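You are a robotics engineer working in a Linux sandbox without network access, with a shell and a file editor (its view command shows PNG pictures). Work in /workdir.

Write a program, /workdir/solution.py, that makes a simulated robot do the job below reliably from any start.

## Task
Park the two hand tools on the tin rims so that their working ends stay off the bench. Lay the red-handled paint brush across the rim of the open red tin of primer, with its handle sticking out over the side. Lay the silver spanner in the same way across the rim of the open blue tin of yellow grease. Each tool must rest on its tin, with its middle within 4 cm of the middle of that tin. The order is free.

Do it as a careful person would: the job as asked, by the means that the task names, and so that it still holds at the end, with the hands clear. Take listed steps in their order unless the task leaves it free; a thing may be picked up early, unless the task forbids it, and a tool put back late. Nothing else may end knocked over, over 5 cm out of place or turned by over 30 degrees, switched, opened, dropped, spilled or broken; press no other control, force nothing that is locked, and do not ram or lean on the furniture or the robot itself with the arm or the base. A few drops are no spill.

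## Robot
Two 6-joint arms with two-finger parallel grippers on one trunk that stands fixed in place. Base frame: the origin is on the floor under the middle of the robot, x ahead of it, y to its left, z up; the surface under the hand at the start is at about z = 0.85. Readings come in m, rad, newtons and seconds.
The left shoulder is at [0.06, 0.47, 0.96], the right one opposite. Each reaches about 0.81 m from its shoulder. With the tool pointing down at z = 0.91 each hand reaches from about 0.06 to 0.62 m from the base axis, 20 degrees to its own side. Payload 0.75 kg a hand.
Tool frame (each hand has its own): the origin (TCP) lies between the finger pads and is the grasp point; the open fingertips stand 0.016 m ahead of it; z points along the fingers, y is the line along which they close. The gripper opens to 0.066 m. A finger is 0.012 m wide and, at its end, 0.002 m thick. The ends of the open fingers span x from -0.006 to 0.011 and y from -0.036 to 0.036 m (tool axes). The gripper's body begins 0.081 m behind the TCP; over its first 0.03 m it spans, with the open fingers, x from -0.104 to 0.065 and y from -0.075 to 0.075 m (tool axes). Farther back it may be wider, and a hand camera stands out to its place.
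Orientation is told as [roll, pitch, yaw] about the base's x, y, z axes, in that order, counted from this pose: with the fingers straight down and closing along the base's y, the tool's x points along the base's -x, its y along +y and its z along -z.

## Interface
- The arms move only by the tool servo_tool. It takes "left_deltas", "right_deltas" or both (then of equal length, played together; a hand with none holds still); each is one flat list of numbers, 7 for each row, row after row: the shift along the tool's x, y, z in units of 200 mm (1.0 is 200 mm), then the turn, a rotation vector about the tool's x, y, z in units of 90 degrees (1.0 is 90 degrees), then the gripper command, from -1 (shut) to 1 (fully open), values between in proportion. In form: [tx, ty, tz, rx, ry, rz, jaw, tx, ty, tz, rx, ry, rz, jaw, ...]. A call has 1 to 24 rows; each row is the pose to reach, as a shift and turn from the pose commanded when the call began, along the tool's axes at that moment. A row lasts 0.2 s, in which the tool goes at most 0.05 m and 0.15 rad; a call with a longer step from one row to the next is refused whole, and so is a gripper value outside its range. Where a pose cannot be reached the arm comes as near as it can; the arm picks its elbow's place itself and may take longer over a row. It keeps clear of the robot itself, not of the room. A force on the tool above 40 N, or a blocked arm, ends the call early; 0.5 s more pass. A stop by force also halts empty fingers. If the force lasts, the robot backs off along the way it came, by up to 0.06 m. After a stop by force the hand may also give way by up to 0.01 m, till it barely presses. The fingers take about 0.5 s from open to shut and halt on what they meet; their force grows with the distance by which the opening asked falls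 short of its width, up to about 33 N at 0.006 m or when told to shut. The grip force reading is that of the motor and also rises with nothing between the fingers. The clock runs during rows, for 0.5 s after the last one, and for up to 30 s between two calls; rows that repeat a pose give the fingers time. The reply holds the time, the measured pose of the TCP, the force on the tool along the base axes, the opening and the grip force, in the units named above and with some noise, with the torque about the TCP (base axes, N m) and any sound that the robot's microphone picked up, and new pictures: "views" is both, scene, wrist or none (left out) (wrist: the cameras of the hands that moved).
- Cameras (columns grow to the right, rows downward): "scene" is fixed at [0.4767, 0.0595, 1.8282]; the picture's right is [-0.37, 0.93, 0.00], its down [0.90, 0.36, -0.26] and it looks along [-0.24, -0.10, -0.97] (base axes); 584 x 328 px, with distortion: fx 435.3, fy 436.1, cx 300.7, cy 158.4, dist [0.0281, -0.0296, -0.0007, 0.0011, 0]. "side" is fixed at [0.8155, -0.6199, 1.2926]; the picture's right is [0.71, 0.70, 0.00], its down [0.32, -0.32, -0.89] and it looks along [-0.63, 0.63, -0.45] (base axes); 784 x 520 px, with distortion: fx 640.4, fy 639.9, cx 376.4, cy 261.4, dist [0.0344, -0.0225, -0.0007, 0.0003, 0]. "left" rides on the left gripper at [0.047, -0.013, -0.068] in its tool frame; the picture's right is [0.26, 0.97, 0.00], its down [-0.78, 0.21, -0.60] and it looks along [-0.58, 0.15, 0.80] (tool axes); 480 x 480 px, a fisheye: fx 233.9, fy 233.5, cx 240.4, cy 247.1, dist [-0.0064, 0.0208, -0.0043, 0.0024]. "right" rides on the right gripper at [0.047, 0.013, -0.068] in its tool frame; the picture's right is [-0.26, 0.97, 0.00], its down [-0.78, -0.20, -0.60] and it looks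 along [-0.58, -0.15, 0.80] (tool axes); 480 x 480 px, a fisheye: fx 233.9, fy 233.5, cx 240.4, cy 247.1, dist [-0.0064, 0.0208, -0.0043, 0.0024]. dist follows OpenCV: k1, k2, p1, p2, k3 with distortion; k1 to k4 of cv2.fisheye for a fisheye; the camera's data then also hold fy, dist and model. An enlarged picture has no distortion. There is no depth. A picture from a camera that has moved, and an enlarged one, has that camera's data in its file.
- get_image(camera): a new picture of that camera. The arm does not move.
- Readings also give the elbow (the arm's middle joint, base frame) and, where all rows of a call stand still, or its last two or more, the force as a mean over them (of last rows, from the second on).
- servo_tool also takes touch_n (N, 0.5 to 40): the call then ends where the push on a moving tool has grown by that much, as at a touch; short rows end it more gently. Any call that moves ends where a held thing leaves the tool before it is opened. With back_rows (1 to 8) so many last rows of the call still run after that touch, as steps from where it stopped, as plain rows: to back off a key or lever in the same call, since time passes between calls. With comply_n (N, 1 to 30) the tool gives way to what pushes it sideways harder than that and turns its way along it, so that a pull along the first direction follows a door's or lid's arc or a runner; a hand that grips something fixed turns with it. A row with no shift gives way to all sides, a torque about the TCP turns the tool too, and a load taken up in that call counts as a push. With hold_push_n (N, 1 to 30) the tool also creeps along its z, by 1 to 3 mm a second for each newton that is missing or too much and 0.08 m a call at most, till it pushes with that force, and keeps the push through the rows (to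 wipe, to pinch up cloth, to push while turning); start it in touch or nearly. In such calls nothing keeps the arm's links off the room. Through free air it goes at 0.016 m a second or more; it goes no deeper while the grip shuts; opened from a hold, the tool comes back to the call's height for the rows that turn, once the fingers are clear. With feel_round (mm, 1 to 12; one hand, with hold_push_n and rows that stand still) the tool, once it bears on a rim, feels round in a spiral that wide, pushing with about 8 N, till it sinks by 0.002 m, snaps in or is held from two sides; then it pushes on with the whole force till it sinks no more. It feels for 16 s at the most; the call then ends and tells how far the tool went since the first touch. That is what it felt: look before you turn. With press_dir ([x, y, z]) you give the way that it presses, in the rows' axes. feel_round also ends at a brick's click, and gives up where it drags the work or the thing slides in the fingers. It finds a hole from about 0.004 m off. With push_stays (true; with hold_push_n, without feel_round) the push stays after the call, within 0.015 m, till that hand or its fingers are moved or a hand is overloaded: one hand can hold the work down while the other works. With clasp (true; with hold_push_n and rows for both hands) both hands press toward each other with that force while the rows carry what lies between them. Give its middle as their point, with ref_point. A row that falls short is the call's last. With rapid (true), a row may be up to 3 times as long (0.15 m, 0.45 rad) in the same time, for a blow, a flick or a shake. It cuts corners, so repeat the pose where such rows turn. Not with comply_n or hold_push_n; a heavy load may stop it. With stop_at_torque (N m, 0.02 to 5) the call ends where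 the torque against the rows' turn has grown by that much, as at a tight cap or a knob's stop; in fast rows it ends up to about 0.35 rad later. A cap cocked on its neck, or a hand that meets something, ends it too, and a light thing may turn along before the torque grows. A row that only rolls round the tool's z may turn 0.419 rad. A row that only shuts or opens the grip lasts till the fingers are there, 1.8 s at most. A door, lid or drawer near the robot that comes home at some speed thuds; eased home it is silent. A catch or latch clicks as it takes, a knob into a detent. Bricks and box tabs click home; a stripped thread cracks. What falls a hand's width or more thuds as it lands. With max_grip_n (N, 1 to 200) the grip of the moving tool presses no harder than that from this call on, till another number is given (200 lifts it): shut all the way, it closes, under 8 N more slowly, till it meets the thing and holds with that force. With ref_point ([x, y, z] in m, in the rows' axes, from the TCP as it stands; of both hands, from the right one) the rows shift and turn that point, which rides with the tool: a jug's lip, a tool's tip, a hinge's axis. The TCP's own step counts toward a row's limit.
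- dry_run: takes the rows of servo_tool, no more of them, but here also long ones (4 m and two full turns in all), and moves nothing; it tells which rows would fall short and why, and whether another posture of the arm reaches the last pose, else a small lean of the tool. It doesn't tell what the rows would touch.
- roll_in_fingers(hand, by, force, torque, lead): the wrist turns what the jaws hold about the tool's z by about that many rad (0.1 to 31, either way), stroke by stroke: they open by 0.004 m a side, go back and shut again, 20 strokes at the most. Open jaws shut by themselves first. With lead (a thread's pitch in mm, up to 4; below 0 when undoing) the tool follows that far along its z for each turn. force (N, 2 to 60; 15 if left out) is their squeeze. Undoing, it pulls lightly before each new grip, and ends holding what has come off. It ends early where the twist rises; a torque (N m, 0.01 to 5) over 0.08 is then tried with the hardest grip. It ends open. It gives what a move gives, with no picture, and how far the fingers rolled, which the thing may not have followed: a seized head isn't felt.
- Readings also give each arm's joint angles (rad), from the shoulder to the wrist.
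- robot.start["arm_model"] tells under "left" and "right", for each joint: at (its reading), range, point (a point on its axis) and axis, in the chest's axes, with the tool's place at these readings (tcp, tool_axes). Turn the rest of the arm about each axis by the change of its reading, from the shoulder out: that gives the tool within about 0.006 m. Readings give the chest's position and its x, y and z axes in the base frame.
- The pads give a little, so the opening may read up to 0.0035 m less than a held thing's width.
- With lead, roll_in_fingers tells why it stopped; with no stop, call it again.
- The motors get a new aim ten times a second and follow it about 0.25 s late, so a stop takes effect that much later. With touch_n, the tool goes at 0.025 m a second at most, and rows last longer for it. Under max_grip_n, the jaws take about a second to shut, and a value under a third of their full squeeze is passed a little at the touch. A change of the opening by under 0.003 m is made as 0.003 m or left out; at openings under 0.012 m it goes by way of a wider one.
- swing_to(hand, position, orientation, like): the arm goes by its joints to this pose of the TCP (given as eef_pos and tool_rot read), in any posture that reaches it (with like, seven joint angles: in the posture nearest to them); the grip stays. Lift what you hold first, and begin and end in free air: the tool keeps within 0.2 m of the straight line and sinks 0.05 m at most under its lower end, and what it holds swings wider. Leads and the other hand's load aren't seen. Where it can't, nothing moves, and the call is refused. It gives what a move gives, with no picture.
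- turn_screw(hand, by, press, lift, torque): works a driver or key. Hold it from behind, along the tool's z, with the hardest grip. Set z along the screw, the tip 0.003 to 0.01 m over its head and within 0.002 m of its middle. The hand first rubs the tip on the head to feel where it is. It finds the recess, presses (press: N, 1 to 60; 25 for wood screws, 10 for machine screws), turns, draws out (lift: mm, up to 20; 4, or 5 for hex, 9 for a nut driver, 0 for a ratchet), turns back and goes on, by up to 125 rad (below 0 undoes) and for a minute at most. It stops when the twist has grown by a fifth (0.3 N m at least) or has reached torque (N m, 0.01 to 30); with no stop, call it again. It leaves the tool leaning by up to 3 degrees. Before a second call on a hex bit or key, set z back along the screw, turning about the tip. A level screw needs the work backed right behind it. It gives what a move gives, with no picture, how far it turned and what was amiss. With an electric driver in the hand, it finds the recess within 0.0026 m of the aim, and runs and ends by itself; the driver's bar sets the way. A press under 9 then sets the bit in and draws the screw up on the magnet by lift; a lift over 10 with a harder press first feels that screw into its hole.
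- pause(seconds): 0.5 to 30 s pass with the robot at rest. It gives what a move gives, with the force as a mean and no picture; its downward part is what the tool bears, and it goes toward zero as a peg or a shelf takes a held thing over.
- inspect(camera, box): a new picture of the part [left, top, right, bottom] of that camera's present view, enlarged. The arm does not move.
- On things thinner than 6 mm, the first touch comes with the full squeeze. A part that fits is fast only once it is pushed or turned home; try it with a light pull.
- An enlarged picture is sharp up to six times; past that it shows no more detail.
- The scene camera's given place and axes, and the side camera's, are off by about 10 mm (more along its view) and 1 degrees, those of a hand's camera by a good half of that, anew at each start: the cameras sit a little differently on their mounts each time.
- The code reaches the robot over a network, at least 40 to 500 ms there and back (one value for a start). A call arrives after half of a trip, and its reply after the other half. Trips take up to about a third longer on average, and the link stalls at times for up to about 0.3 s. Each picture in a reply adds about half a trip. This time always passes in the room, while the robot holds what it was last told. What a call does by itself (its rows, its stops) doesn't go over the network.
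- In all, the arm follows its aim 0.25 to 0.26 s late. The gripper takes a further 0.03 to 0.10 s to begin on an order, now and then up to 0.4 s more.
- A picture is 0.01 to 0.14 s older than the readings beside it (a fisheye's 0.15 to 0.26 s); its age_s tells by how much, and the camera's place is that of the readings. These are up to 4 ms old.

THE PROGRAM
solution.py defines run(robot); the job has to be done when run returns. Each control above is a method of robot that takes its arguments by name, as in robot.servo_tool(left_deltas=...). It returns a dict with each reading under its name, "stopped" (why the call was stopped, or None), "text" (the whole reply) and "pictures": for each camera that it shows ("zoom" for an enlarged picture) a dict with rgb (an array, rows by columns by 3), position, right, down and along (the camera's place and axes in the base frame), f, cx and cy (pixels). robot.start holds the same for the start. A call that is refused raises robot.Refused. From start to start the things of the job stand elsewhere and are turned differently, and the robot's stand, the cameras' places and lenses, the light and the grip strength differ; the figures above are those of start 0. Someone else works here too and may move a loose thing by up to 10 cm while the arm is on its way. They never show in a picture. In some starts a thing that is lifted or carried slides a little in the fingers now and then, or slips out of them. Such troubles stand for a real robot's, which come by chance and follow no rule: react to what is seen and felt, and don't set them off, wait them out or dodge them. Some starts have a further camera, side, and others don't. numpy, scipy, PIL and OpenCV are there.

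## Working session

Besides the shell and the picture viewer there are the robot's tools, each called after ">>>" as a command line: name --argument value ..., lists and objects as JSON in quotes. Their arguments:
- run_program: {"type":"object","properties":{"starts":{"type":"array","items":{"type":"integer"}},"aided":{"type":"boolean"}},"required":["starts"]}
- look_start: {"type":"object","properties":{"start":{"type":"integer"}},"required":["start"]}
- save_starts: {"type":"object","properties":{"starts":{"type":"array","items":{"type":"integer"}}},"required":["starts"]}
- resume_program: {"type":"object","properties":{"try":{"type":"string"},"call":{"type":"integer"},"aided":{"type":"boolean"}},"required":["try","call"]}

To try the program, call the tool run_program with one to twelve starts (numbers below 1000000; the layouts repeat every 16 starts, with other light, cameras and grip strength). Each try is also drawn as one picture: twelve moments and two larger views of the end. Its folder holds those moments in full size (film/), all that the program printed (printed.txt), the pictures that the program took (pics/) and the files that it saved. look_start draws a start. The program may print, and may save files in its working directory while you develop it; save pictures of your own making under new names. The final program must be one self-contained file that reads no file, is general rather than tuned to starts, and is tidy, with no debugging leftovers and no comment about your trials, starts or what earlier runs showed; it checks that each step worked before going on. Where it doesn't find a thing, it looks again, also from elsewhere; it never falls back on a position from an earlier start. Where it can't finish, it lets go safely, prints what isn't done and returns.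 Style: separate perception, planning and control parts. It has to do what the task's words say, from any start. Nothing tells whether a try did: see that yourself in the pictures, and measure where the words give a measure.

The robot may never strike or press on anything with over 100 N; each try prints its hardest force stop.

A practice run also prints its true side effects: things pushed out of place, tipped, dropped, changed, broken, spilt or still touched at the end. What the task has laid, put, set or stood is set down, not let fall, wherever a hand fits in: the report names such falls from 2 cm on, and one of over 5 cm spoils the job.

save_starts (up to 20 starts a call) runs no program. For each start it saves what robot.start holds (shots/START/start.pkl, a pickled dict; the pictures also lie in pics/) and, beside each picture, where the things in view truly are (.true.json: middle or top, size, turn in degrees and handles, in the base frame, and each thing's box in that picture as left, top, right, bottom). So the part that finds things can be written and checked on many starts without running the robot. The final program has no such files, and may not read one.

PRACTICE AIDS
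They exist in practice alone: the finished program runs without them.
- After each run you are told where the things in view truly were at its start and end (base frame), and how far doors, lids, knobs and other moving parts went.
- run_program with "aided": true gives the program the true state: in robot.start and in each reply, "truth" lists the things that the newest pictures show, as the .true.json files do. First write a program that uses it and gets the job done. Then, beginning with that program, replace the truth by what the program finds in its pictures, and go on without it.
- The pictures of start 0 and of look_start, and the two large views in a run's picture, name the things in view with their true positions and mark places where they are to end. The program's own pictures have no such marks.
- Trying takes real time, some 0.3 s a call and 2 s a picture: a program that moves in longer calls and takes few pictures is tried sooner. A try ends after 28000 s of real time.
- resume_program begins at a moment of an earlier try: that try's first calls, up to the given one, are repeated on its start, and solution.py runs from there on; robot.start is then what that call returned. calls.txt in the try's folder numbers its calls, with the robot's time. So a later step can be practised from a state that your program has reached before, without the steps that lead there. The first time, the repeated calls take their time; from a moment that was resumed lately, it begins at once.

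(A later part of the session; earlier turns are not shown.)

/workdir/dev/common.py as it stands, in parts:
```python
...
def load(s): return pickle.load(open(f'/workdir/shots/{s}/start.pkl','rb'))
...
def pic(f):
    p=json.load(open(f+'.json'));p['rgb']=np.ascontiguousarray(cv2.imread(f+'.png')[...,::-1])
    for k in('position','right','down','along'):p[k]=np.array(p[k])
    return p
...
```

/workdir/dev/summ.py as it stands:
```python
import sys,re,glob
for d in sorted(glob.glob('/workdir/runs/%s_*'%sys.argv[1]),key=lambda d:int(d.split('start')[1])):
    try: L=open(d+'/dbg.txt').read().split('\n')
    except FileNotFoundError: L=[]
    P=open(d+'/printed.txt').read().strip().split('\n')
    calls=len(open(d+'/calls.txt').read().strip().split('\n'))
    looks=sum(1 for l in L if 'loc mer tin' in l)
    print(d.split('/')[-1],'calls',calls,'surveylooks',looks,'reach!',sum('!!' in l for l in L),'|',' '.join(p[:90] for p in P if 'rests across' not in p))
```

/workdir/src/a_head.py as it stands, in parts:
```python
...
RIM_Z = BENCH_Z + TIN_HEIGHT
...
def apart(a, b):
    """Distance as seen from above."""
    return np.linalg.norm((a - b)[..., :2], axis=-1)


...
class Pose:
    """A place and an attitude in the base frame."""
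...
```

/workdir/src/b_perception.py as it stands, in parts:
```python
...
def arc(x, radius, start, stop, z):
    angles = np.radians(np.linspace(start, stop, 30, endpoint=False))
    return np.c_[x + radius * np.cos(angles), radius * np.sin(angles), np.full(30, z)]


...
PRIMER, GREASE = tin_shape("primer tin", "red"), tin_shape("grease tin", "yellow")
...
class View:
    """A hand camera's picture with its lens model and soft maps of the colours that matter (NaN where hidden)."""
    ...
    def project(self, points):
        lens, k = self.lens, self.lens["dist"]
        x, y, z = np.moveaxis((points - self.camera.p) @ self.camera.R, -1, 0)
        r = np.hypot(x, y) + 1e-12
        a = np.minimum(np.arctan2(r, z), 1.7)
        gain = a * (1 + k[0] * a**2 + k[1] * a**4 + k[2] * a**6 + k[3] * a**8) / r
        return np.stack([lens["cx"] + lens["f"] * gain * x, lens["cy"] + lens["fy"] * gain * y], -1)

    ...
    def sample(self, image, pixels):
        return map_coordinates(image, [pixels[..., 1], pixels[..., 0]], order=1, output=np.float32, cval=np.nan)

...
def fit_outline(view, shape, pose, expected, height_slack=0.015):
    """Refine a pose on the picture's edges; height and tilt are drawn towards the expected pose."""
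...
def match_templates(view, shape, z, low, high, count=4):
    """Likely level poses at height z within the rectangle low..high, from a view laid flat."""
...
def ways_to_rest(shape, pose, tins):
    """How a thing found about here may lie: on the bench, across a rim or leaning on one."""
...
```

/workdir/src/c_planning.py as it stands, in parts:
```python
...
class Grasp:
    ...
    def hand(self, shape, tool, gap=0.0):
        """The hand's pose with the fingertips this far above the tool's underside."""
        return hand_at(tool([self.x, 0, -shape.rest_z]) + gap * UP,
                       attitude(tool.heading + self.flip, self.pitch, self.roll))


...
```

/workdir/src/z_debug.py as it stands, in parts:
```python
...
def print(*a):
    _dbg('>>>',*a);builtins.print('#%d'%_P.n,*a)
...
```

```bash
cd /workdir && python3 dev/summ.py 009; for s in 7 10 14 101 102 105; do echo == $s; grep -A7 -- "-- check" runs/009_start$s/dbg.txt | grep -E "fol|loc" | cut -c1-150; done; echo; sed -n '/#14[5-9]/,$p' runs/009_start102/dbg.txt | cut -c1-170
```

```text
009_start7 calls 120 surveylooks 2 reach! 0 | 
009_start10 calls 133 surveylooks 4 reach! 0 | #66 Setback: the spanner has moved.
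009_start14 calls 137 surveylooks 4 reach! 0 | #69 Setback: the spanner has moved.
009_start101 calls 126 surveylooks 2 reach! 0 | 
009_start102 calls 170 surveylooks 6 reach! 0 | #73 Setback: the spanner has moved. #155 Setback: the paint brush is no longer where it was.
009_start105 calls 184 surveylooks 6 reach! 0 | #28 Setback: the paint brush slipped out of the fingers. #60 Setback: the paint brush slipped out of the fingers.
== 7
   007_left fol mer tin: p [298 302 887] h-2 sl-3.5 s1.00 v0.68 tip@[ -20.  -118.4   72.4] | true [309 302 870] y-170 t0 
   060_left fol mer tin: p [298 296 892] h-12 sl-2.1 s0.97 v0.66 tip@[  1.3   3.4 144.4] | true [309 302 870] y-170 t0 
   060_left loc t brush: p [305 298 906] h8 sl-4.6 s0.96 v0.70 | true [319 303 898] y7 t0 2.1s
   063_right fol spanner: p [ 430 -218  851] h2 sl0.6 s0.99 v1.00 tip@[-11.2  -3.7 106. ] rel11 | true [ 427 -219  854] y1 t0 
   112_left fol ase tin: p [283  52 892] h-6 sl-1.3 s1.00 v0.85 tip@[  9.    5.1 154.3] | true [295  51 870] y3 t0 
   112_left loc spanner: p [283  50 891] h50 sl-1.8 s0.81 v1.00 | true [293  51 892] y48 t0 1.5s
   115_left fol mer tin: p [297 297 890] h-13 sl-2.6 s1.00 v0.67 tip@[  1.  -10.4 154.2] | true [309 302 870] y-170 t0 
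   115_left loc t brush: p [303 299 905] h9 sl-4.4 s0.95 v0.70 | true [319 303 898] y7 t0 2.1s
   118_left fol ase tin: p [283  52 891] h-7 sl-2.0 s1.00 v0.85 tip@[ -3.6  -1.5 155.2] | true [295  51 870] y3 t0 
   118_left loc spanner: p [282  51 891] h50 sl-2.1 s0.84 v1.00 | true [293  51 892] y48 t0 
== 10
   007_left fol mer tin: p [263 284 892] h-1 sl-4.7 s1.00 v0.65 tip@[ -22.7 -129.7   64.7] | true [261 267 870] y26 t0 
   058_left fol mer tin: p [248 278 885] h-2 sl-4.7 s0.97 v0.68 tip@[  3.8   4.3 152.9] | true [261 267 870] y26 t0 
   058_left loc t brush: p [255 281 901] h9 sl-6.0 s0.97 v0.70 | true [270 270 898] y10 t0 2.1s
   061_right fol spanner: p [ 256 -299  851] h95 sl0.7 s0.99 v1.00 tip@[ 10.6   6.8 108.7] rel0 | true [ 259 -301  854] y98 t0 
   076_right fol spanner: p [ 261 -350  850] h95 sl0.8 s0.99 v1.00 tip@[ 11.7   9.4 109. ] rel0 | true [ 264 -352  854] y98 t0 
   125_left fol ase tin: p [243  40 886] h-25 sl-3.5 s0.93 v0.85 tip@[  2.6 -15.7 161.8] | true [245  18 870] y87 t0 
   125_left loc spanner: p [242  38 884] h132 sl2.7 s0.96 v0.89 | true [244  17 892] y134 t0 
   128_left fol mer tin: p [249 279 883] h-2 sl-4.1 s0.95 v0.68 tip@[-11.    7.8 150.1] | true [261 267 870] y26 t0 
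   128_left loc t brush: p [255 283 899] h9 sl-5.8 s0.96 v0.70 | true [270 270 898] y10 t0 2.1s
   131_left fol ase tin: p [242  40 885] h-25 sl-5.0 s1.00 v0.87 tip@[-11.1   6.9 155.6] | true [245  18 870] y87 t0 
   131_left loc spanner: p [241  38 885] h133 sl4.3 s0.97 v1.00 | true [244  17 892] y134 t0 
== 14
   007_left fol mer tin: p [376 362 888] h-2 sl1.2 s1.00 v0.72 tip@[  -9.6 -130.8   76.2] | true [370 366 870] y-90 t0 
   061_left fol mer tin: p [375 364 891] h-4 sl1.3 s0.97 v0.69 tip@[  1.6   1.8 147.9] | true [370 366 870] y-90 t0 
   061_left loc t brush: p [371 359 905] h-130 sl-1.7 s0.96 v0.72 | true [365 358 898] y-129 t0 2.1s
   064_right fol spanner: p [ 336 -174  847] h-123 sl0.9 s0.91 v1.00 tip@[ 16.7  14.1 109.6] rel-13 | true [ 331 -170  854] y-123 t0 
   079_right fol spanner: p [ 354 -222  847] h-118 sl1.3 s0.98 v1.00 tip@[ 13.   13.3 115.2] rel-15 | true [ 350 -216  854] y-118 t0 
   129_left fol ase tin: p [302  59 890] h-2 sl2.2 s1.00 v0.85 tip@[  7.2   6.7 152.9] | true [301  67 870] y-171 t0 
   129_left loc spanner: p [304  60 892] h-110 sl0.2 s0.97 v1.00 | true [303  68 892] y-109 t0 
   132_left fol mer tin: p [375 365 891] h-3 sl0.3 s0.96 v0.66 tip@[  9.4 -11.7 154.1] | true [370 366 870] y-90 t0 
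   132_left loc t brush: p [371 359 905] h-130 sl-1.5 s0.98 v0.72 | true [365 358 898] y-129 t0 2.2s
   135_left fol ase tin: p [302  59 890] h-1 sl1.8 s1.00 v0.86 tip@[  5.9   1.  154.8] | true [301  67 870] y-171 t0 
   135_left loc spanner: p [304  60 891] h-110 sl0.2 s0.97 v1.00 | true [303  68 892] y-109 t0 
== 101
   007_left fol mer tin: p [380 219 894] h-1 sl0.8 s1.00 v0.72 tip@[-54.5 -99.7  74.4] | true [374 211 870] y157 t0 
   063_left fol mer tin: p [333 293 887] h-1 sl1.2 s0.96 v0.68 tip@[  4.3   2.2 149.2] | true [329 285 870] y159 t0 
   063_left loc t brush: p [337 298 903] h11 sl-0.6 s0.93 v0.71 | true [337 290 898] y10 t0 2.1s
   066_right fol spanner: p [ 335 -344  851] h-84 sl-1.8 s0.98 v1.00 tip@[ -9.   -9.2 106.9] rel1 | true [ 336 -353  854] y-80 t0 
   118_right fol ase tin: p [307 -49 889] h-13 sl-0.8 s0.86 v0.85 tip@[  1.3   7.5 147.3] | true [311 -60 870] y-66 t0 
   118_right loc spanner: p [310 -45 893] h-60 sl-2.6 s0.96 v1.00 | true [313 -57 892] y-57 t0 
   121_left fol mer tin: p [333 293 886] h-2 sl0.7 s1.00 v0.67 tip@[  3.6   6.3 161.2] | true [329 285 870] y159 t0 
   121_left loc t brush: p [337 298 903] h11 sl-0.8 s0.96 v0.67 | true [337 290 898] y10 t0 2.2s
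   124_right fol ase tin: p [307 -48 888] h-12 sl-0.3 s0.88 v0.85 tip@[ -0.7   7.8 156.7] | true [311 -60 870] y-66 t0 
   124_right loc spanner: p [309 -45 893] h-60 sl-2.5 s0.97 v1.00 | true [313 -57 892] y-57 t0 
== 102
   007_left fol mer tin: p [379 199 889] h-9 sl-0.4 s0.94 v0.99 tip@[  56.3 -151.9   80. ] | true [371 199 870] y-125 t0 
   065_left fol mer tin: p [373 194 891] h-11 sl-0.2 s0.99 v0.69 tip@[ -1.1   0.2 145.6] | true [371 199 870] y-125 t0 
   065_left loc t brush: p [365 197 905] h-165 sl0.3 s0.81 v0.70 | true [362 199 898] y-163 t0 2.2s
   068_right fol spanner: p [ 390 -455  849] h-88 sl-2.5 s0.99 v1.00 tip@[ -6.2   1.8 108.2] rel2 | true [ 393 -465  854] y-89 t0 
   083_right fol mer tin: none | true [371 199 870] y-125 t0 
   083_right fol spanner: p [ 349 -376  851] h-89 sl-3.6 s0.98 v1.00 tip@[ -2.5  -1.1 108.1] rel3 | true [ 356 -387  854] y-90 t0 
   133_right fol ase tin: p [ 353 -117  889] h-5 sl-3.2 s0.94 v0.85 tip@[  1.9   5.  144.9] | true [ 362 -117  870] y46 t0 
   133_right loc spanner: p [ 350 -114  892] h-49 sl-3.3 s0.96 v1.00 | true [ 359 -114  892] y-52 t0 
   136_left fol t brush: p [365 199 903] h-166 sl0.5 s0.68 v0.93 tip@[-25.6   5.2 106.3] rel-0 | true [362 199 898] y-163 t0 
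   165_left fol mer tin: p [374 194 891] h-2 sl-0.5 s1.00 v0.67 tip@[ -1.   -8.1 159.6] | true [371 199 870] y-125 t0 
   165_left loc t brush: p [366 197 905] h-165 sl0.1 s0.84 v0.67 | true [362 199 898] y-163 t0 2.0s
   168_right fol ase tin: p [ 354 -116  887] h-2 sl-2.3 s0.97 v0.84 tip@[-15.9  13.5 145.7] | true [ 362 -117  870] y46 t0 
   168_right loc spanner: p [ 350 -113  890] h-49 sl-2.9 s0.97 v1.00 | true [ 359 -114  892] y-52 t0 
== 105
   007_left fol mer tin: p [379 314 889] h2 sl-2.5 s0.99 v0.70 tip@[-76.4 -94.9  68.8] | true [374 306 870] y-9 t0 
   038_left fol ase tin: p [337  36 881] h-16 sl-2.2 s0.87 v0.61 tip@[-83.7 169.3  61.8] | true [349  24 870] y168 t0 
   038_left fol mer tin: none | true [374 306 870] y-9 t0 
   070_left fol ase tin: p [337  33 877] h-12 sl-2.6 s1.00 v0.54 tip@[-81.5 180.2  68.5] | true [349  24 870] y168 t0 
   070_left fol mer tin: none | true [374 306 870] y-9 t0 
   121_left fol mer tin: p [366 314 886] h-1 sl2.0 s0.99 v0.68 tip@[ 16.8   4.6 149.8] | true [374 306 870] y-9 t0 
   121_left loc t brush: p [379 313 896] h-1 sl-3.1 s0.93 v0.63 | true [388 306 898] y3 t0 1.9s
   124_right fol spanner: p [ 351 -329  848] h65 sl-1.1 s0.99 v0.88 tip@[ -3.8 -16.7 115.1] rel15 | true [ 347 -324  854] y64 t0 
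   176_left fol ase tin: p [350  42 884] h-13 sl0.6 s0.98 v0.85 tip@[  6.7 -11.1 156.8] | true [349  24 870] y168 t0 
   176_left loc spanner: p [355  43 885] h94 sl1.6 s0.97 v1.00 | true [352  25 892] y99 t0 
   179_left fol mer tin: p [366 314 885] h-1 sl0.1 s1.00 v0.67 tip@[  3.7   2.4 150.8] | true [374 306 870] y-9 t0 
   179_left loc t brush: p [378 314 897] h-1 sl-3.4 s0.90 v0.65 | true [388 306 898] y3 t0 1.8s
   182_left fol ase tin: p [349  42 884] h-12 sl-0.1 s1.00 v0.85 tip@[  0.4   8.  154.9] | true [349  24 870] y168 t0 
   182_left loc spanner: p [353  43 884] h94 sl1.7 s0.97 v1.00 | true [352  25 892] y99 t0 

 #145 t210 l n2 cmd [409.4 214.4 910.2] [15  0  0] lag [ 1.3 -2.   9. ] F [0 0 6] w46.1 g0  
 #146 t211 l n2 cmd [409.4 214.4 908.2] [15  0  0] lag [ 1.8 -2.4  9.5] F [ 1 -2  7] w46.1 g0  
 #147 t212 l n2 cmd [409.4 214.4 906.2] [15  0  0] lag [ 1.1 -2.   9.6] F [ 2 -2  7] w46.1 g0  
 #148 t214 l n2 cmd [409.4 214.4 904.2] [15  0  0] lag [ 1.6 -2.2  9.8] F [ 2 -1  6] w46.1 g0  
 #149 t215 l n2 cmd [409.4 214.4 902.2] [15  0  0] lag [ 1.2 -2.2  9.2] F [ 3 -2  6] w46.1 g0  
 #150 t216 l n2 cmd [409.4 214.4 900.2] [15  0  0] lag [ 1.2 -2.2  9.5] F [ 3 -2  6] w46.1 g0  
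 #151 t217 l n2 cmd [409.4 214.4 898.2] [15  0  0] lag [ 1.5 -2.4  8.7] F [ 2 -1  6] w46.1 g0  
 #152 t218 l n2 cmd [409.4 214.4 896.2] [15  0  0] lag [ 1.5 -2.3  9.8] F [ 2 -1  7] w46.1 g0  
 #153 t219 l n2 cmd [409.4 214.4 894.2] [15  0  0] lag [ 1.7 -3.   9.1] F [ 2 -1  9] w46.1 g0  
 #154 t220 l n2 cmd [409.4 214.4 899.2] [15  0  0] lag [ 1.2 -2.7  3.8] F [0 0 1] w46.1 g0  
   155_left fol t brush: none | true [362 199 898] y-163 t0 
>>> Setback: the paint brush is no longer where it was.
 #156 t224 l n7 cmd [409.4 214.4 975.4] [15  0  0] lag [ -1.2  -0.2 -13.7] F [  0   0 -10] w46.1 g0  
 #157 t225 l n3 cmd [409.4 214.4 992.6] [15  0  0] lag [ -1.3  -0.2 -12.6] F [ 0  0 -8] w46.1 g0  
 #158 t226 l n3 cmd [409.4 214.4 992.6] [15  0  0] lag [ -0.6  -0.  -11.2] F [ 0  0 -7] w66.0 g0  
-- survey
 #159 t229 l n9 cmd [ 240.  240. 1190.] [-17 -23 -17] lag [ 0.8  3.1 -7.2] F [ 4 -2 -7] w66.0 g0  
 #160 t231 r n7 cmd [ 240. -240. 1190.] [ 17 -23  17] lag [-3.3 -2.2  0. ] F [-3 -6 -8] w66.0 g0  
   161_left loc mer tin: p [375 189 892] h-1 sl-0.4 s0.73 v1.00 | true [371 199 870] y-125 t0 
   161_left loc ase tin: p [ 350 -127  895] h-1 sl1.4 s0.88 v1.00 | true [ 362 -117  870] y46 t0 
   161_left loc t brush: p [364 192 907] h-165 sl-0.8 s0.94 v0.72 | true [362 199 898] y-163 t0 3.6s
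   161_left loc spanner: p [ 348 -125  897] h-54 sl1.0 s0.91 v1.00 | true [ 359 -114  892] y-52 t0 2.0s
   162_right loc mer tin: none | true [371 199 870] y-125 t0 
   162_right loc ase tin: p [ 341 -106  880] h1 sl-1.3 s0.87 v1.00 | true [ 362 -117  870] y46 t0 
   162_right loc t brush: none | true [362 199 898] y-163 t0 3.4s
   162_right loc spanner: p [ 337 -104  885] h-49 sl-0.8 s0.96 v1.00 | true [ 359 -114  892] y-52 t0 1.8s
-- check
 #163 t245 r n7 cmd [ 300. -420. 1120.] [0 0 0] lag [-1.8 -1.9  5. ] F [0 1 4] w66.0 g0  
 #164 t247 l n7 cmd [ 374.8  188.9 1062.2] [-42 -15   0] lag [-3.4  1.7  3.8] F [-12  10  -6] w66.0 g0  
   165_left fol mer tin: p [374 194 891] h-2 sl-0.5 s1.00 v0.67 tip@[ -1.   -8.1 159.6] | true [371 199 870] y-125 t0 
   165_left loc t brush: p [366 197 905] h-165 sl0.1 s0.84 v0.67 | true [362 199 898] y-163 t0 2.0s
-- -> True
-- check
 #166 t252 l n9 cmd [ 300.  420. 1120.] [0 0 0] lag [ 2.9  0.3 -2.7] F [12 -4  7] w66.0 g0  
 #167 t255 r n11 cmd [ 341.1 -106.3 1050.1] [ 52 -15   0] lag [-0.1 -4.5 -0.6] F [-7 -9 -4] w66.0 g0  
   168_right fol ase tin: p [ 354 -116  887] h-2 sl-2.3 s0.97 v0.84 tip@[-15.9  13.5 145.7] | true [ 362 -117  870] y46 t0 
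   168_right loc spanner: p [ 350 -113  890] h-49 sl-2.9 s0.97 v1.00 | true [ 359 -114  892] y-52 t0 
-- -> True
 #169 t257 l n2 cmd [ 300.  420. 1120.] [0 0 0] lag [ 1.7  0.7 -3.3] F [10 -3  5] w66.0 g0  
 #170 t260 r n11 cmd [ 300. -420. 1120.] [0 0 0] lag [ 3.2  0.6 -4.2] F [9 2 5] w66.0 g0  
>>> The paint brush rests across the primer tin.
>>> The spanner rests across the grease tin.
```

```bash
cd /workdir && sed -n '/#7[3-9] /,/083_right fol spanner/p' runs/009_start102/dbg.txt | cut -c1-170 | head -30; grep -h "loc " runs/009_*/dbg.txt | grep -v none | awk '{print}' | python3 -c "
import sys,re,numpy as np
for l in sys.stdin:
    m=re.search(r'p \[([^\]]*)\].* s([\d.]+) v([\d.]+).*true \[([^\]]*)\]',l)
    if not m: print('?',l.strip());continue
    a,b=(np.array(m.group(i).split(),float) for i in(1,4))
    if np.linalg.norm((a-b)[:2])>30 or float(m.group(2))<.8: print(l.strip()[:140])
"
```

```text
 #74 t109 r n7 cmd [ 388.6 -465.2  975.2] [-88   0   0] lag [ -1.    1.6 -10.2] F [ 0  1 -9] w35.0 g0  
 #75 t110 r n2 cmd [ 388.6 -465.2  989.2] [-88   0   0] lag [-0.7  1.2 -9.9] F [ 2  0 -9] w35.0 g0  
 #76 t112 r n3 cmd [ 388.6 -465.2  989.2] [-88   0   0] lag [-0.4  1.4 -8.8] F [ 4  0 -6] w66.0 g0  
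-- survey
 #77 t114 l n7 cmd [ 240.  240. 1190.] [-17 -23 -17] lag [-1.6  2.9 -2.6] F [ 0  3 -8] w66.0 g0  
 #78 t117 r n16 cmd [ 240. -240. 1190.] [ 17 -23  17] lag [ 0.4 -2.1 -2.4] F [ -3  -5 -11] w66.0 g0  
   079_left loc mer tin: p [ 469 -294  915] h-1 sl-0.5 s0.77 v0.78 | true [371 199 870] y-125 t0 
   079_left loc ase tin: p [ 349 -126  897] h-1 sl1.5 s1.00 v1.00 | true [ 362 -117  870] y46 t0 
   079_left loc t brush: p [367 191 903] h-165 sl-1.8 s0.74 v1.00 | true [362 199 898] y-163 t0 3.5s
   079_left loc spanner: p [ 336 -409  854] h-93 sl1.0 s0.90 v1.00 | true [ 356 -387  854] y-90 t0 
   080_right loc mer tin: none | true [371 199 870] y-125 t0 
   080_right loc ase tin: p [ 340 -108  884] h-1 sl-2.4 s1.00 v1.00 | true [ 362 -117  870] y46 t0 
   080_right loc t brush: none | true [362 199 898] y-163 t0 3.6s
   080_right loc spanner: p [ 350 -378  842] h-87 sl-0.1 s0.99 v1.00 | true [ 356 -387  854] y-90 t0 1.5s
-- check
-- -> False
-- line_up
    plan_grasp right x3 open35 flip180 pitch0 roll0 0.1s
 #81 t131 l n7 cmd [ 300.  420. 1120.] [0 0 0] lag [-1.  -0.2  3.1] F [ 1 -3  6] w66.0 g0  
 #82 t134 r n12 cmd [ 350.4 -379.9  966. ] [93  0  0] lag [-0.2  1.3  4.9] F [1 2 6] w66.0 g0  
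   083_right fol mer tin: none | true [371 199 870] y-125 t0 
   083_right fol spanner: p [ 349 -376  851] h-89 sl-3.6 s0.98 v1.00 tip@[ -2.5  -1.1 108.1] rel3 | true [ 356 -387  854] y-90 t0 
003_left loc t brush: p [275 147 857] h-2 sl-4.1 s1.00 v1.00 | true [303 124 858] y0 t0 3.6s
003_left loc spanner: p [ 220 -260  842] h96 sl3.8 s0.89 v1.00 | true [ 259 -301  854] y98 t0
072_left loc mer tin: p [245 286 879] h-1 sl-1.7 s0.72 v1.00 | true [261 267 870] y26 t0
072_left loc spanner: p [ 221 -305  843] h96 sl3.3 s0.90 v1.00 | true [ 264 -352  854] y98 t0 1.5s
073_right loc mer tin: p [266 249 889] h-3 sl1.4 s0.75 v1.00 | true [261 267 870] y26 t0
073_right loc t brush: p [279 266 912] h5 sl1.1 s0.70 v0.85 | true [270 270 898] y10 t0 3.7s
003_left loc spanner: p [ 354 -309  845] h-78 sl-3.3 s0.90 v1.00 | true [ 336 -353  854] y-80 t0 1.5s
004_right loc mer tin: p [398 244 895] h0 sl-1.5 s1.00 v1.00 | true [374 211 870] y157 t0
003_left loc spanner: p [ 248 -356  852] h89 sl-0.1 s0.61 v1.00 | true [ 393 -465  854] y-89 t0
004_right loc mer tin: p [331 219 882] h-2 sl-2.9 s1.00 v1.00 | true [371 199 870] y-125 t0
004_right loc t brush: p [349  45 868] h-171 sl4.1 s0.89 v1.00 | true [387  45 858] y-175 t0 3.7s
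079_left loc mer tin: p [ 469 -294  915] h-1 sl-0.5 s0.77 v0.78 | true [371 199 870] y-125 t0
079_left loc t brush: p [367 191 903] h-165 sl-1.8 s0.74 v1.00 | true [362 199 898] y-163 t0 3.5s
161_left loc mer tin: p [375 189 892] h-1 sl-0.4 s0.73 v1.00 | true [371 199 870] y-125 t0
003_left loc spanner: p [ 299 -263  839] h63 sl4.8 s0.90 v1.00 | true [ 347 -324  854] y64 t0 1.5s
004_right loc t brush: p [363 159 862] h1 sl1.5 s0.87 v0.97 | true [353 189 858] y0 t0 3.7s
034_left loc spanner: p [ 299 -264  838] h63 sl4.8 s0.90 v1.00 | true [ 347 -324  854] y64 t0
035_right loc t brush: p [358 161 864] h1 sl2.4 s0.85 v0.99 | true [349 194 858] y0 t0 3.5s
066_left loc spanner: p [ 300 -263  839] h63 sl4.6 s0.90 v1.00 | true [ 347 -324  854] y64 t0
067_right loc t brush: p [349 167 861] h-0 sl1.6 s0.91 v1.00 | true [339 198 858] y-2 t0 3.5s
004_right loc mer tin: p [394 326 877] h-69 sl3.0 s1.00 v1.00 | true [370 366 870] y-90 t0
004_right loc t brush: p [349 179 859] h-153 sl2.3 s0.87 v1.00 | true [330 222 858] y-151 t0 3.7s
075_left loc mer tin: p [378 357 894] h-2 sl0.5 s0.75 v1.00 | true [370 366 870] y-90 t0
076_right loc mer tin: p [392 325 877] h-71 sl2.2 s0.68 v1.00 | true [370 366 870] y-90 t0
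076_right loc t brush: p [406 354 866] h-138 sl-3.3 s0.70 v0.77 | true [365 358 898] y-129 t0 3.9s
```

```bash
cd /workdir && cat > dev/t_cand.py <<'E'
import sys,time; sys.path.insert(0,'/workdir/dev')
from replay import *
NM={'paint brush':'paint brush','spanner':'seventeen millimetre spanner','primer tin':'open primer tin','grease tin':'open grease tin'}
def high_views(run):
    log,F=pickle.load(open(f'{run}/log.pkl','rb'))
    files=sorted(f[:-4] for f in glob.glob(f'{run}/pics/*.png') if '/000_' not in f)
    calls=[n for n,name,kw,r in log if name=='get_image'];fileof=dict(zip(calls,files));last=log[0][3];err={};T={}
    for tag,name,s,camp,h,t in F: err[tag[4:]]=Pose(*h).R.T@(camp-pic(fileof[int(tag[:3])])['position'])
    for n,name,kw,r in log:
        for t in r.get('truth') or []: T[t['name']]=t
        if name!='get_image': last=r;continue
        side=kw['camera'];R,p=hand(last,side)
        if p[2]<1.09: continue
        yield n,side,View(pic(fileof[n]),Pose(p,R),last[side+'_width'],err[side]),dict(T)
if __name__=='__main__':
  out=[]
  for run in sys.argv[2:]:
    for n,side,v,T in high_views('/workdir/runs/'+run):
        centre, span = np.array([0.40, v.camera.p[1] / 2]), np.array([0.25, 0.52])
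        for sh in (PRIMER,GREASE):
            for pose in match_templates(v,sh,RIM_Z,centre-span,centre+span):
                way=ways_to_rest(sh,pose,())[0];s=fit_outline(v,sh,Pose(pose.p,way.R),way)
                if s.support<.4 or s.in_view<.5: continue
                px=v.project(s.pose(arc(0,.03,0,360,-.005)));r,g,b=[np.nanmedian(v.sample(v.rgb[...,i],px)) for i in range(3)]
                out.append((run,n,sh.name,apart(s.pose.p,np.array(T[NM[sh.name]]['centre'])),apart(s.pose.p,v.camera.p),s.support,s.in_view,(r-g)/(r+g+20),(g-b)/(g+b+20),(g-b)/max(r-b,10),s.pose.p))
  pickle.dump(out,open(sys.argv[1],'wb'))
E
(timeout 560 python3 dev/t_cand.py /tmp/a.pkl $(ls runs | grep -E "^009") $(ls runs | grep -E "^005") &
timeout 560 python3 dev/t_cand.py /tmp/b.pkl 007_start{3,4,5,8,11,12,13}; wait)
python3 - <<'E'
import pickle,numpy as np
O=pickle.load(open('/tmp/a.pkl','rb'))+pickle.load(open('/tmp/b.pkl','rb'))
np.set_printoptions(precision=2,suppress=True,linewidth=200)
for nm in('primer tin','grease tin'):
    A=np.array([o[3:10] for o in O if o[2]==nm]);t=A[:,0]<.07
    print(nm,'true',t.sum(),'\n',np.percentile(A[t],[0,5,50,95,100],axis=0))
    print('false',(~t).sum())
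    for o in sorted([o for o in O if o[2]==nm and o[3]>=.07],key=lambda o:-o[5])[:14]: print(o[0],o[1],np.array(o[3:10]),o[10])
E
```

```text
primer tin true 130 
 [[ 0.    0.05  0.45  0.68  0.03 -0.   -0.02]
 [ 0.    0.05  0.51  0.79  0.23  0.03  0.07]
 [ 0.02  0.15  0.83  1.    0.4   0.16  0.17]
 [ 0.04  0.58  1.    1.    0.46  0.21  0.21]
 [ 0.07  0.63  1.    1.    0.47  0.23  0.35]]
false 214
009_start7 4 [0.07 0.51 0.78 1.   0.25 0.06 0.15] [0.29 0.23 0.91]
009_start102 4 [0.07 0.45 0.77 1.   0.35 0.14 0.18] [0.31 0.16 0.91]
007_start13 4 [0.11 0.42 0.76 0.53 0.39 0.17 0.18] [0.38 0.18 0.9 ]
009_start102 3 [0.5  0.63 0.74 0.78 0.23 0.2  0.35] [ 0.47 -0.29  0.92]
009_start102 3 [0.5  0.63 0.74 0.78 0.23 0.2  0.35] [ 0.47 -0.29  0.92]
007_start13 4 [0.11 0.42 0.74 0.53 0.38 0.16 0.18] [0.38 0.18 0.9 ]
007_start13 117 [0.1  0.43 0.72 0.52 0.36 0.21 0.23] [0.38 0.19 0.89]
009_start14 4 [0.1  0.56 0.71 1.   0.18 0.07 0.24] [0.37 0.26 0.9 ]
007_start8 3 [0.6  0.53 0.68 0.55 0.2  0.18 0.37] [ 0.48 -0.25  0.9 ]
007_start8 3 [0.6  0.53 0.68 0.55 0.21 0.18 0.37] [ 0.48 -0.25  0.89]
009_start7 3 [0.62 0.64 0.67 1.   0.23 0.22 0.38] [ 0.44 -0.31  0.88]
009_start102 3 [0.59 0.72 0.65 1.   0.24 0.2  0.35] [ 0.49 -0.38  0.88]
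007_start13 63 [0.1  0.44 0.65 0.55 0.39 0.18 0.19] [0.38 0.19 0.89]
007_start4 83 [0.54 0.44 0.65 0.65 0.2  0.18 0.38] [ 0.41 -0.18  0.9 ]
grease tin true 150 
 [[0.   0.08 0.83 0.51 0.04 0.34 0.63]
 [0.01 0.09 0.87 0.71 0.05 0.37 0.65]
 [0.01 0.23 1.   1.   0.09 0.44 0.75]
 [0.03 0.36 1.   1.   0.14 0.49 0.85]
 [0.03 0.43 1.   1.   0.15 0.51 0.88]]
false 104
009_start102 3 [0.18 0.55 0.77 0.71 0.07 0.34 0.77] [ 0.54 -0.15  0.89]
009_start102 79 [0.17 0.54 0.69 0.65 0.07 0.32 0.76] [ 0.53 -0.14  0.89]
007_start3 63 [0.22 0.44 0.63 0.62 0.03 0.27 0.88] [ 0.53 -0.09  0.89]
009_start102 161 [0.17 0.54 0.61 0.64 0.05 0.25 0.78] [ 0.53 -0.14  0.89]
009_start101 3 [0.19 0.44 0.6  1.   0.05 0.29 0.8 ] [ 0.5  -0.04  0.89]
009_start101 3 [0.19 0.44 0.59 1.   0.06 0.3  0.79] [ 0.5  -0.04  0.89]
007_start12 19 [0.17 0.5  0.59 1.   0.02 0.27 0.91] [ 0.5  -0.19  0.88]
007_start3 63 [0.22 0.43 0.58 0.61 0.03 0.27 0.88] [ 0.53 -0.09  0.89]
009_start14 75 [0.25 0.47 0.58 1.   0.09 0.37 0.73] [ 0.51 -0.06  0.89]
007_start12 3 [0.16 0.49 0.58 1.   0.02 0.27 0.9 ] [ 0.5  -0.19  0.88]
007_start3 3 [0.22 0.42 0.58 0.58 0.04 0.29 0.84] [ 0.53 -0.09  0.89]
007_start12 62 [0.16 0.5  0.57 1.   0.02 0.27 0.92] [ 0.5  -0.19  0.88]
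007_start13 116 [0.24 0.47 0.57 1.   0.03 0.28 0.86] [ 0.5  -0.16  0.88]
009_start14 3 [0.25 0.47 0.56 1.   0.08 0.39 0.76] [ 0.51 -0.06  0.89]
```

```bash
cd /workdir && python3 - <<'E'
import pickle,numpy as np,collections
O=pickle.load(open('/tmp/a.pkl','rb'))+pickle.load(open('/tmp/b.pkl','rb'))
np.set_printoptions(precision=2,suppress=True,linewidth=200)
for nm in('primer tin','grease tin'):
    B={}
    for o in O:
        if o[2]==nm and o[3]<.05 and o[4]<.42 and o[5]>B.get(o[:2],[0]*6)[5]: B[o[:2]]=o
    print(nm,len(B),'lowest true');
    for o in sorted(B.values(),key=lambda o:o[5])[:8]: print(' ',o[0],o[1],np.array(o[3:10]))
    print('false near')
    for o in sorted([o for o in O if o[2]==nm and o[3]>=.05 and o[4]<.42],key=lambda o:-o[5])[:6]: print(' ',o[0],o[1],np.array(o[3:10]),o[10])
E
python3 dev/replay.py 2 009_start102:79,80 009_start14:75,61
```

```text
primer tin 60 lowest true
  005_start2 116 [0.02 0.16 0.53 1.   0.44 0.15 0.14]
  005_start2 105 [0.02 0.17 0.55 1.   0.45 0.15 0.14]
  005_start1 220 [0.03 0.12 0.58 1.   0.4  0.12 0.14]
  005_start15 54 [0.01 0.17 0.6  1.   0.46 0.19 0.16]
  007_start11 123 [0.   0.05 0.65 1.   0.31 0.05 0.09]
  007_start4 198 [0.02 0.13 0.7  1.   0.29 0.   0.01]
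  009_start10 72 [0.02 0.08 0.72 1.   0.38 0.14 0.17]
  009_start102 79 [0.01 0.21 0.72 1.   0.41 0.13 0.14]
false near
  005_start2 4 [0.07 0.4  0.72 0.72 0.34 0.12 0.17] [0.41 0.13 0.92]
  005_start6 3 [0.23 0.32 0.58 1.   0.14 0.14 0.43] [0.54 0.35 0.89]
  005_start6 56 [0.22 0.32 0.58 1.   0.13 0.13 0.43] [0.54 0.35 0.89]
  009_start14 4 [0.73 0.31 0.55 1.   0.18 0.2  0.44] [ 0.47 -0.36  0.88]
  009_start102 80 [0.53 0.32 0.54 1.   0.19 0.19 0.4 ] [ 0.48 -0.32  0.88]
  009_start14 76 [0.73 0.3  0.54 1.   0.18 0.2  0.43] [ 0.47 -0.36  0.88]
grease tin 90 lowest true
  007_start12 62 [0.03 0.35 0.84 0.9  0.11 0.45 0.72]
  005_start2 105 [0.02 0.34 0.85 1.   0.14 0.44 0.66]
  007_start3 120 [0.01 0.08 0.85 1.   0.11 0.41 0.71]
  007_start13 116 [0.02 0.25 0.85 0.84 0.13 0.37 0.64]
  007_start12 116 [0.03 0.35 0.86 0.78 0.11 0.44 0.7 ]
  005_start2 116 [0.02 0.33 0.86 1.   0.14 0.43 0.65]
  009_start102 162 [0.02 0.24 0.87 1.   0.1  0.49 0.76]
  005_start1 172 [0.01 0.25 0.87 1.   0.11 0.44 0.71]
false near
  009_start14 76 [0.27 0.37 0.56 1.   0.03 0.3  0.89] [ 0.51 -0.11  0.88]
  009_start7 4 [0.27 0.42 0.56 1.   0.03 0.28 0.87] [ 0.54 -0.06  0.88]
  009_start7 4 [0.27 0.42 0.55 1.   0.03 0.28 0.87] [ 0.54 -0.06  0.88]
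  009_start14 76 [0.27 0.37 0.55 1.   0.03 0.3  0.89] [ 0.51 -0.1   0.88]
  007_start13 116 [0.21 0.42 0.54 1.   0.04 0.3  0.84] [ 0.5  -0.09  0.88]
  005_start1 3 [0.12 0.34 0.53 0.65 0.08 0.34 0.75] [0.5  0.01 0.89]
```

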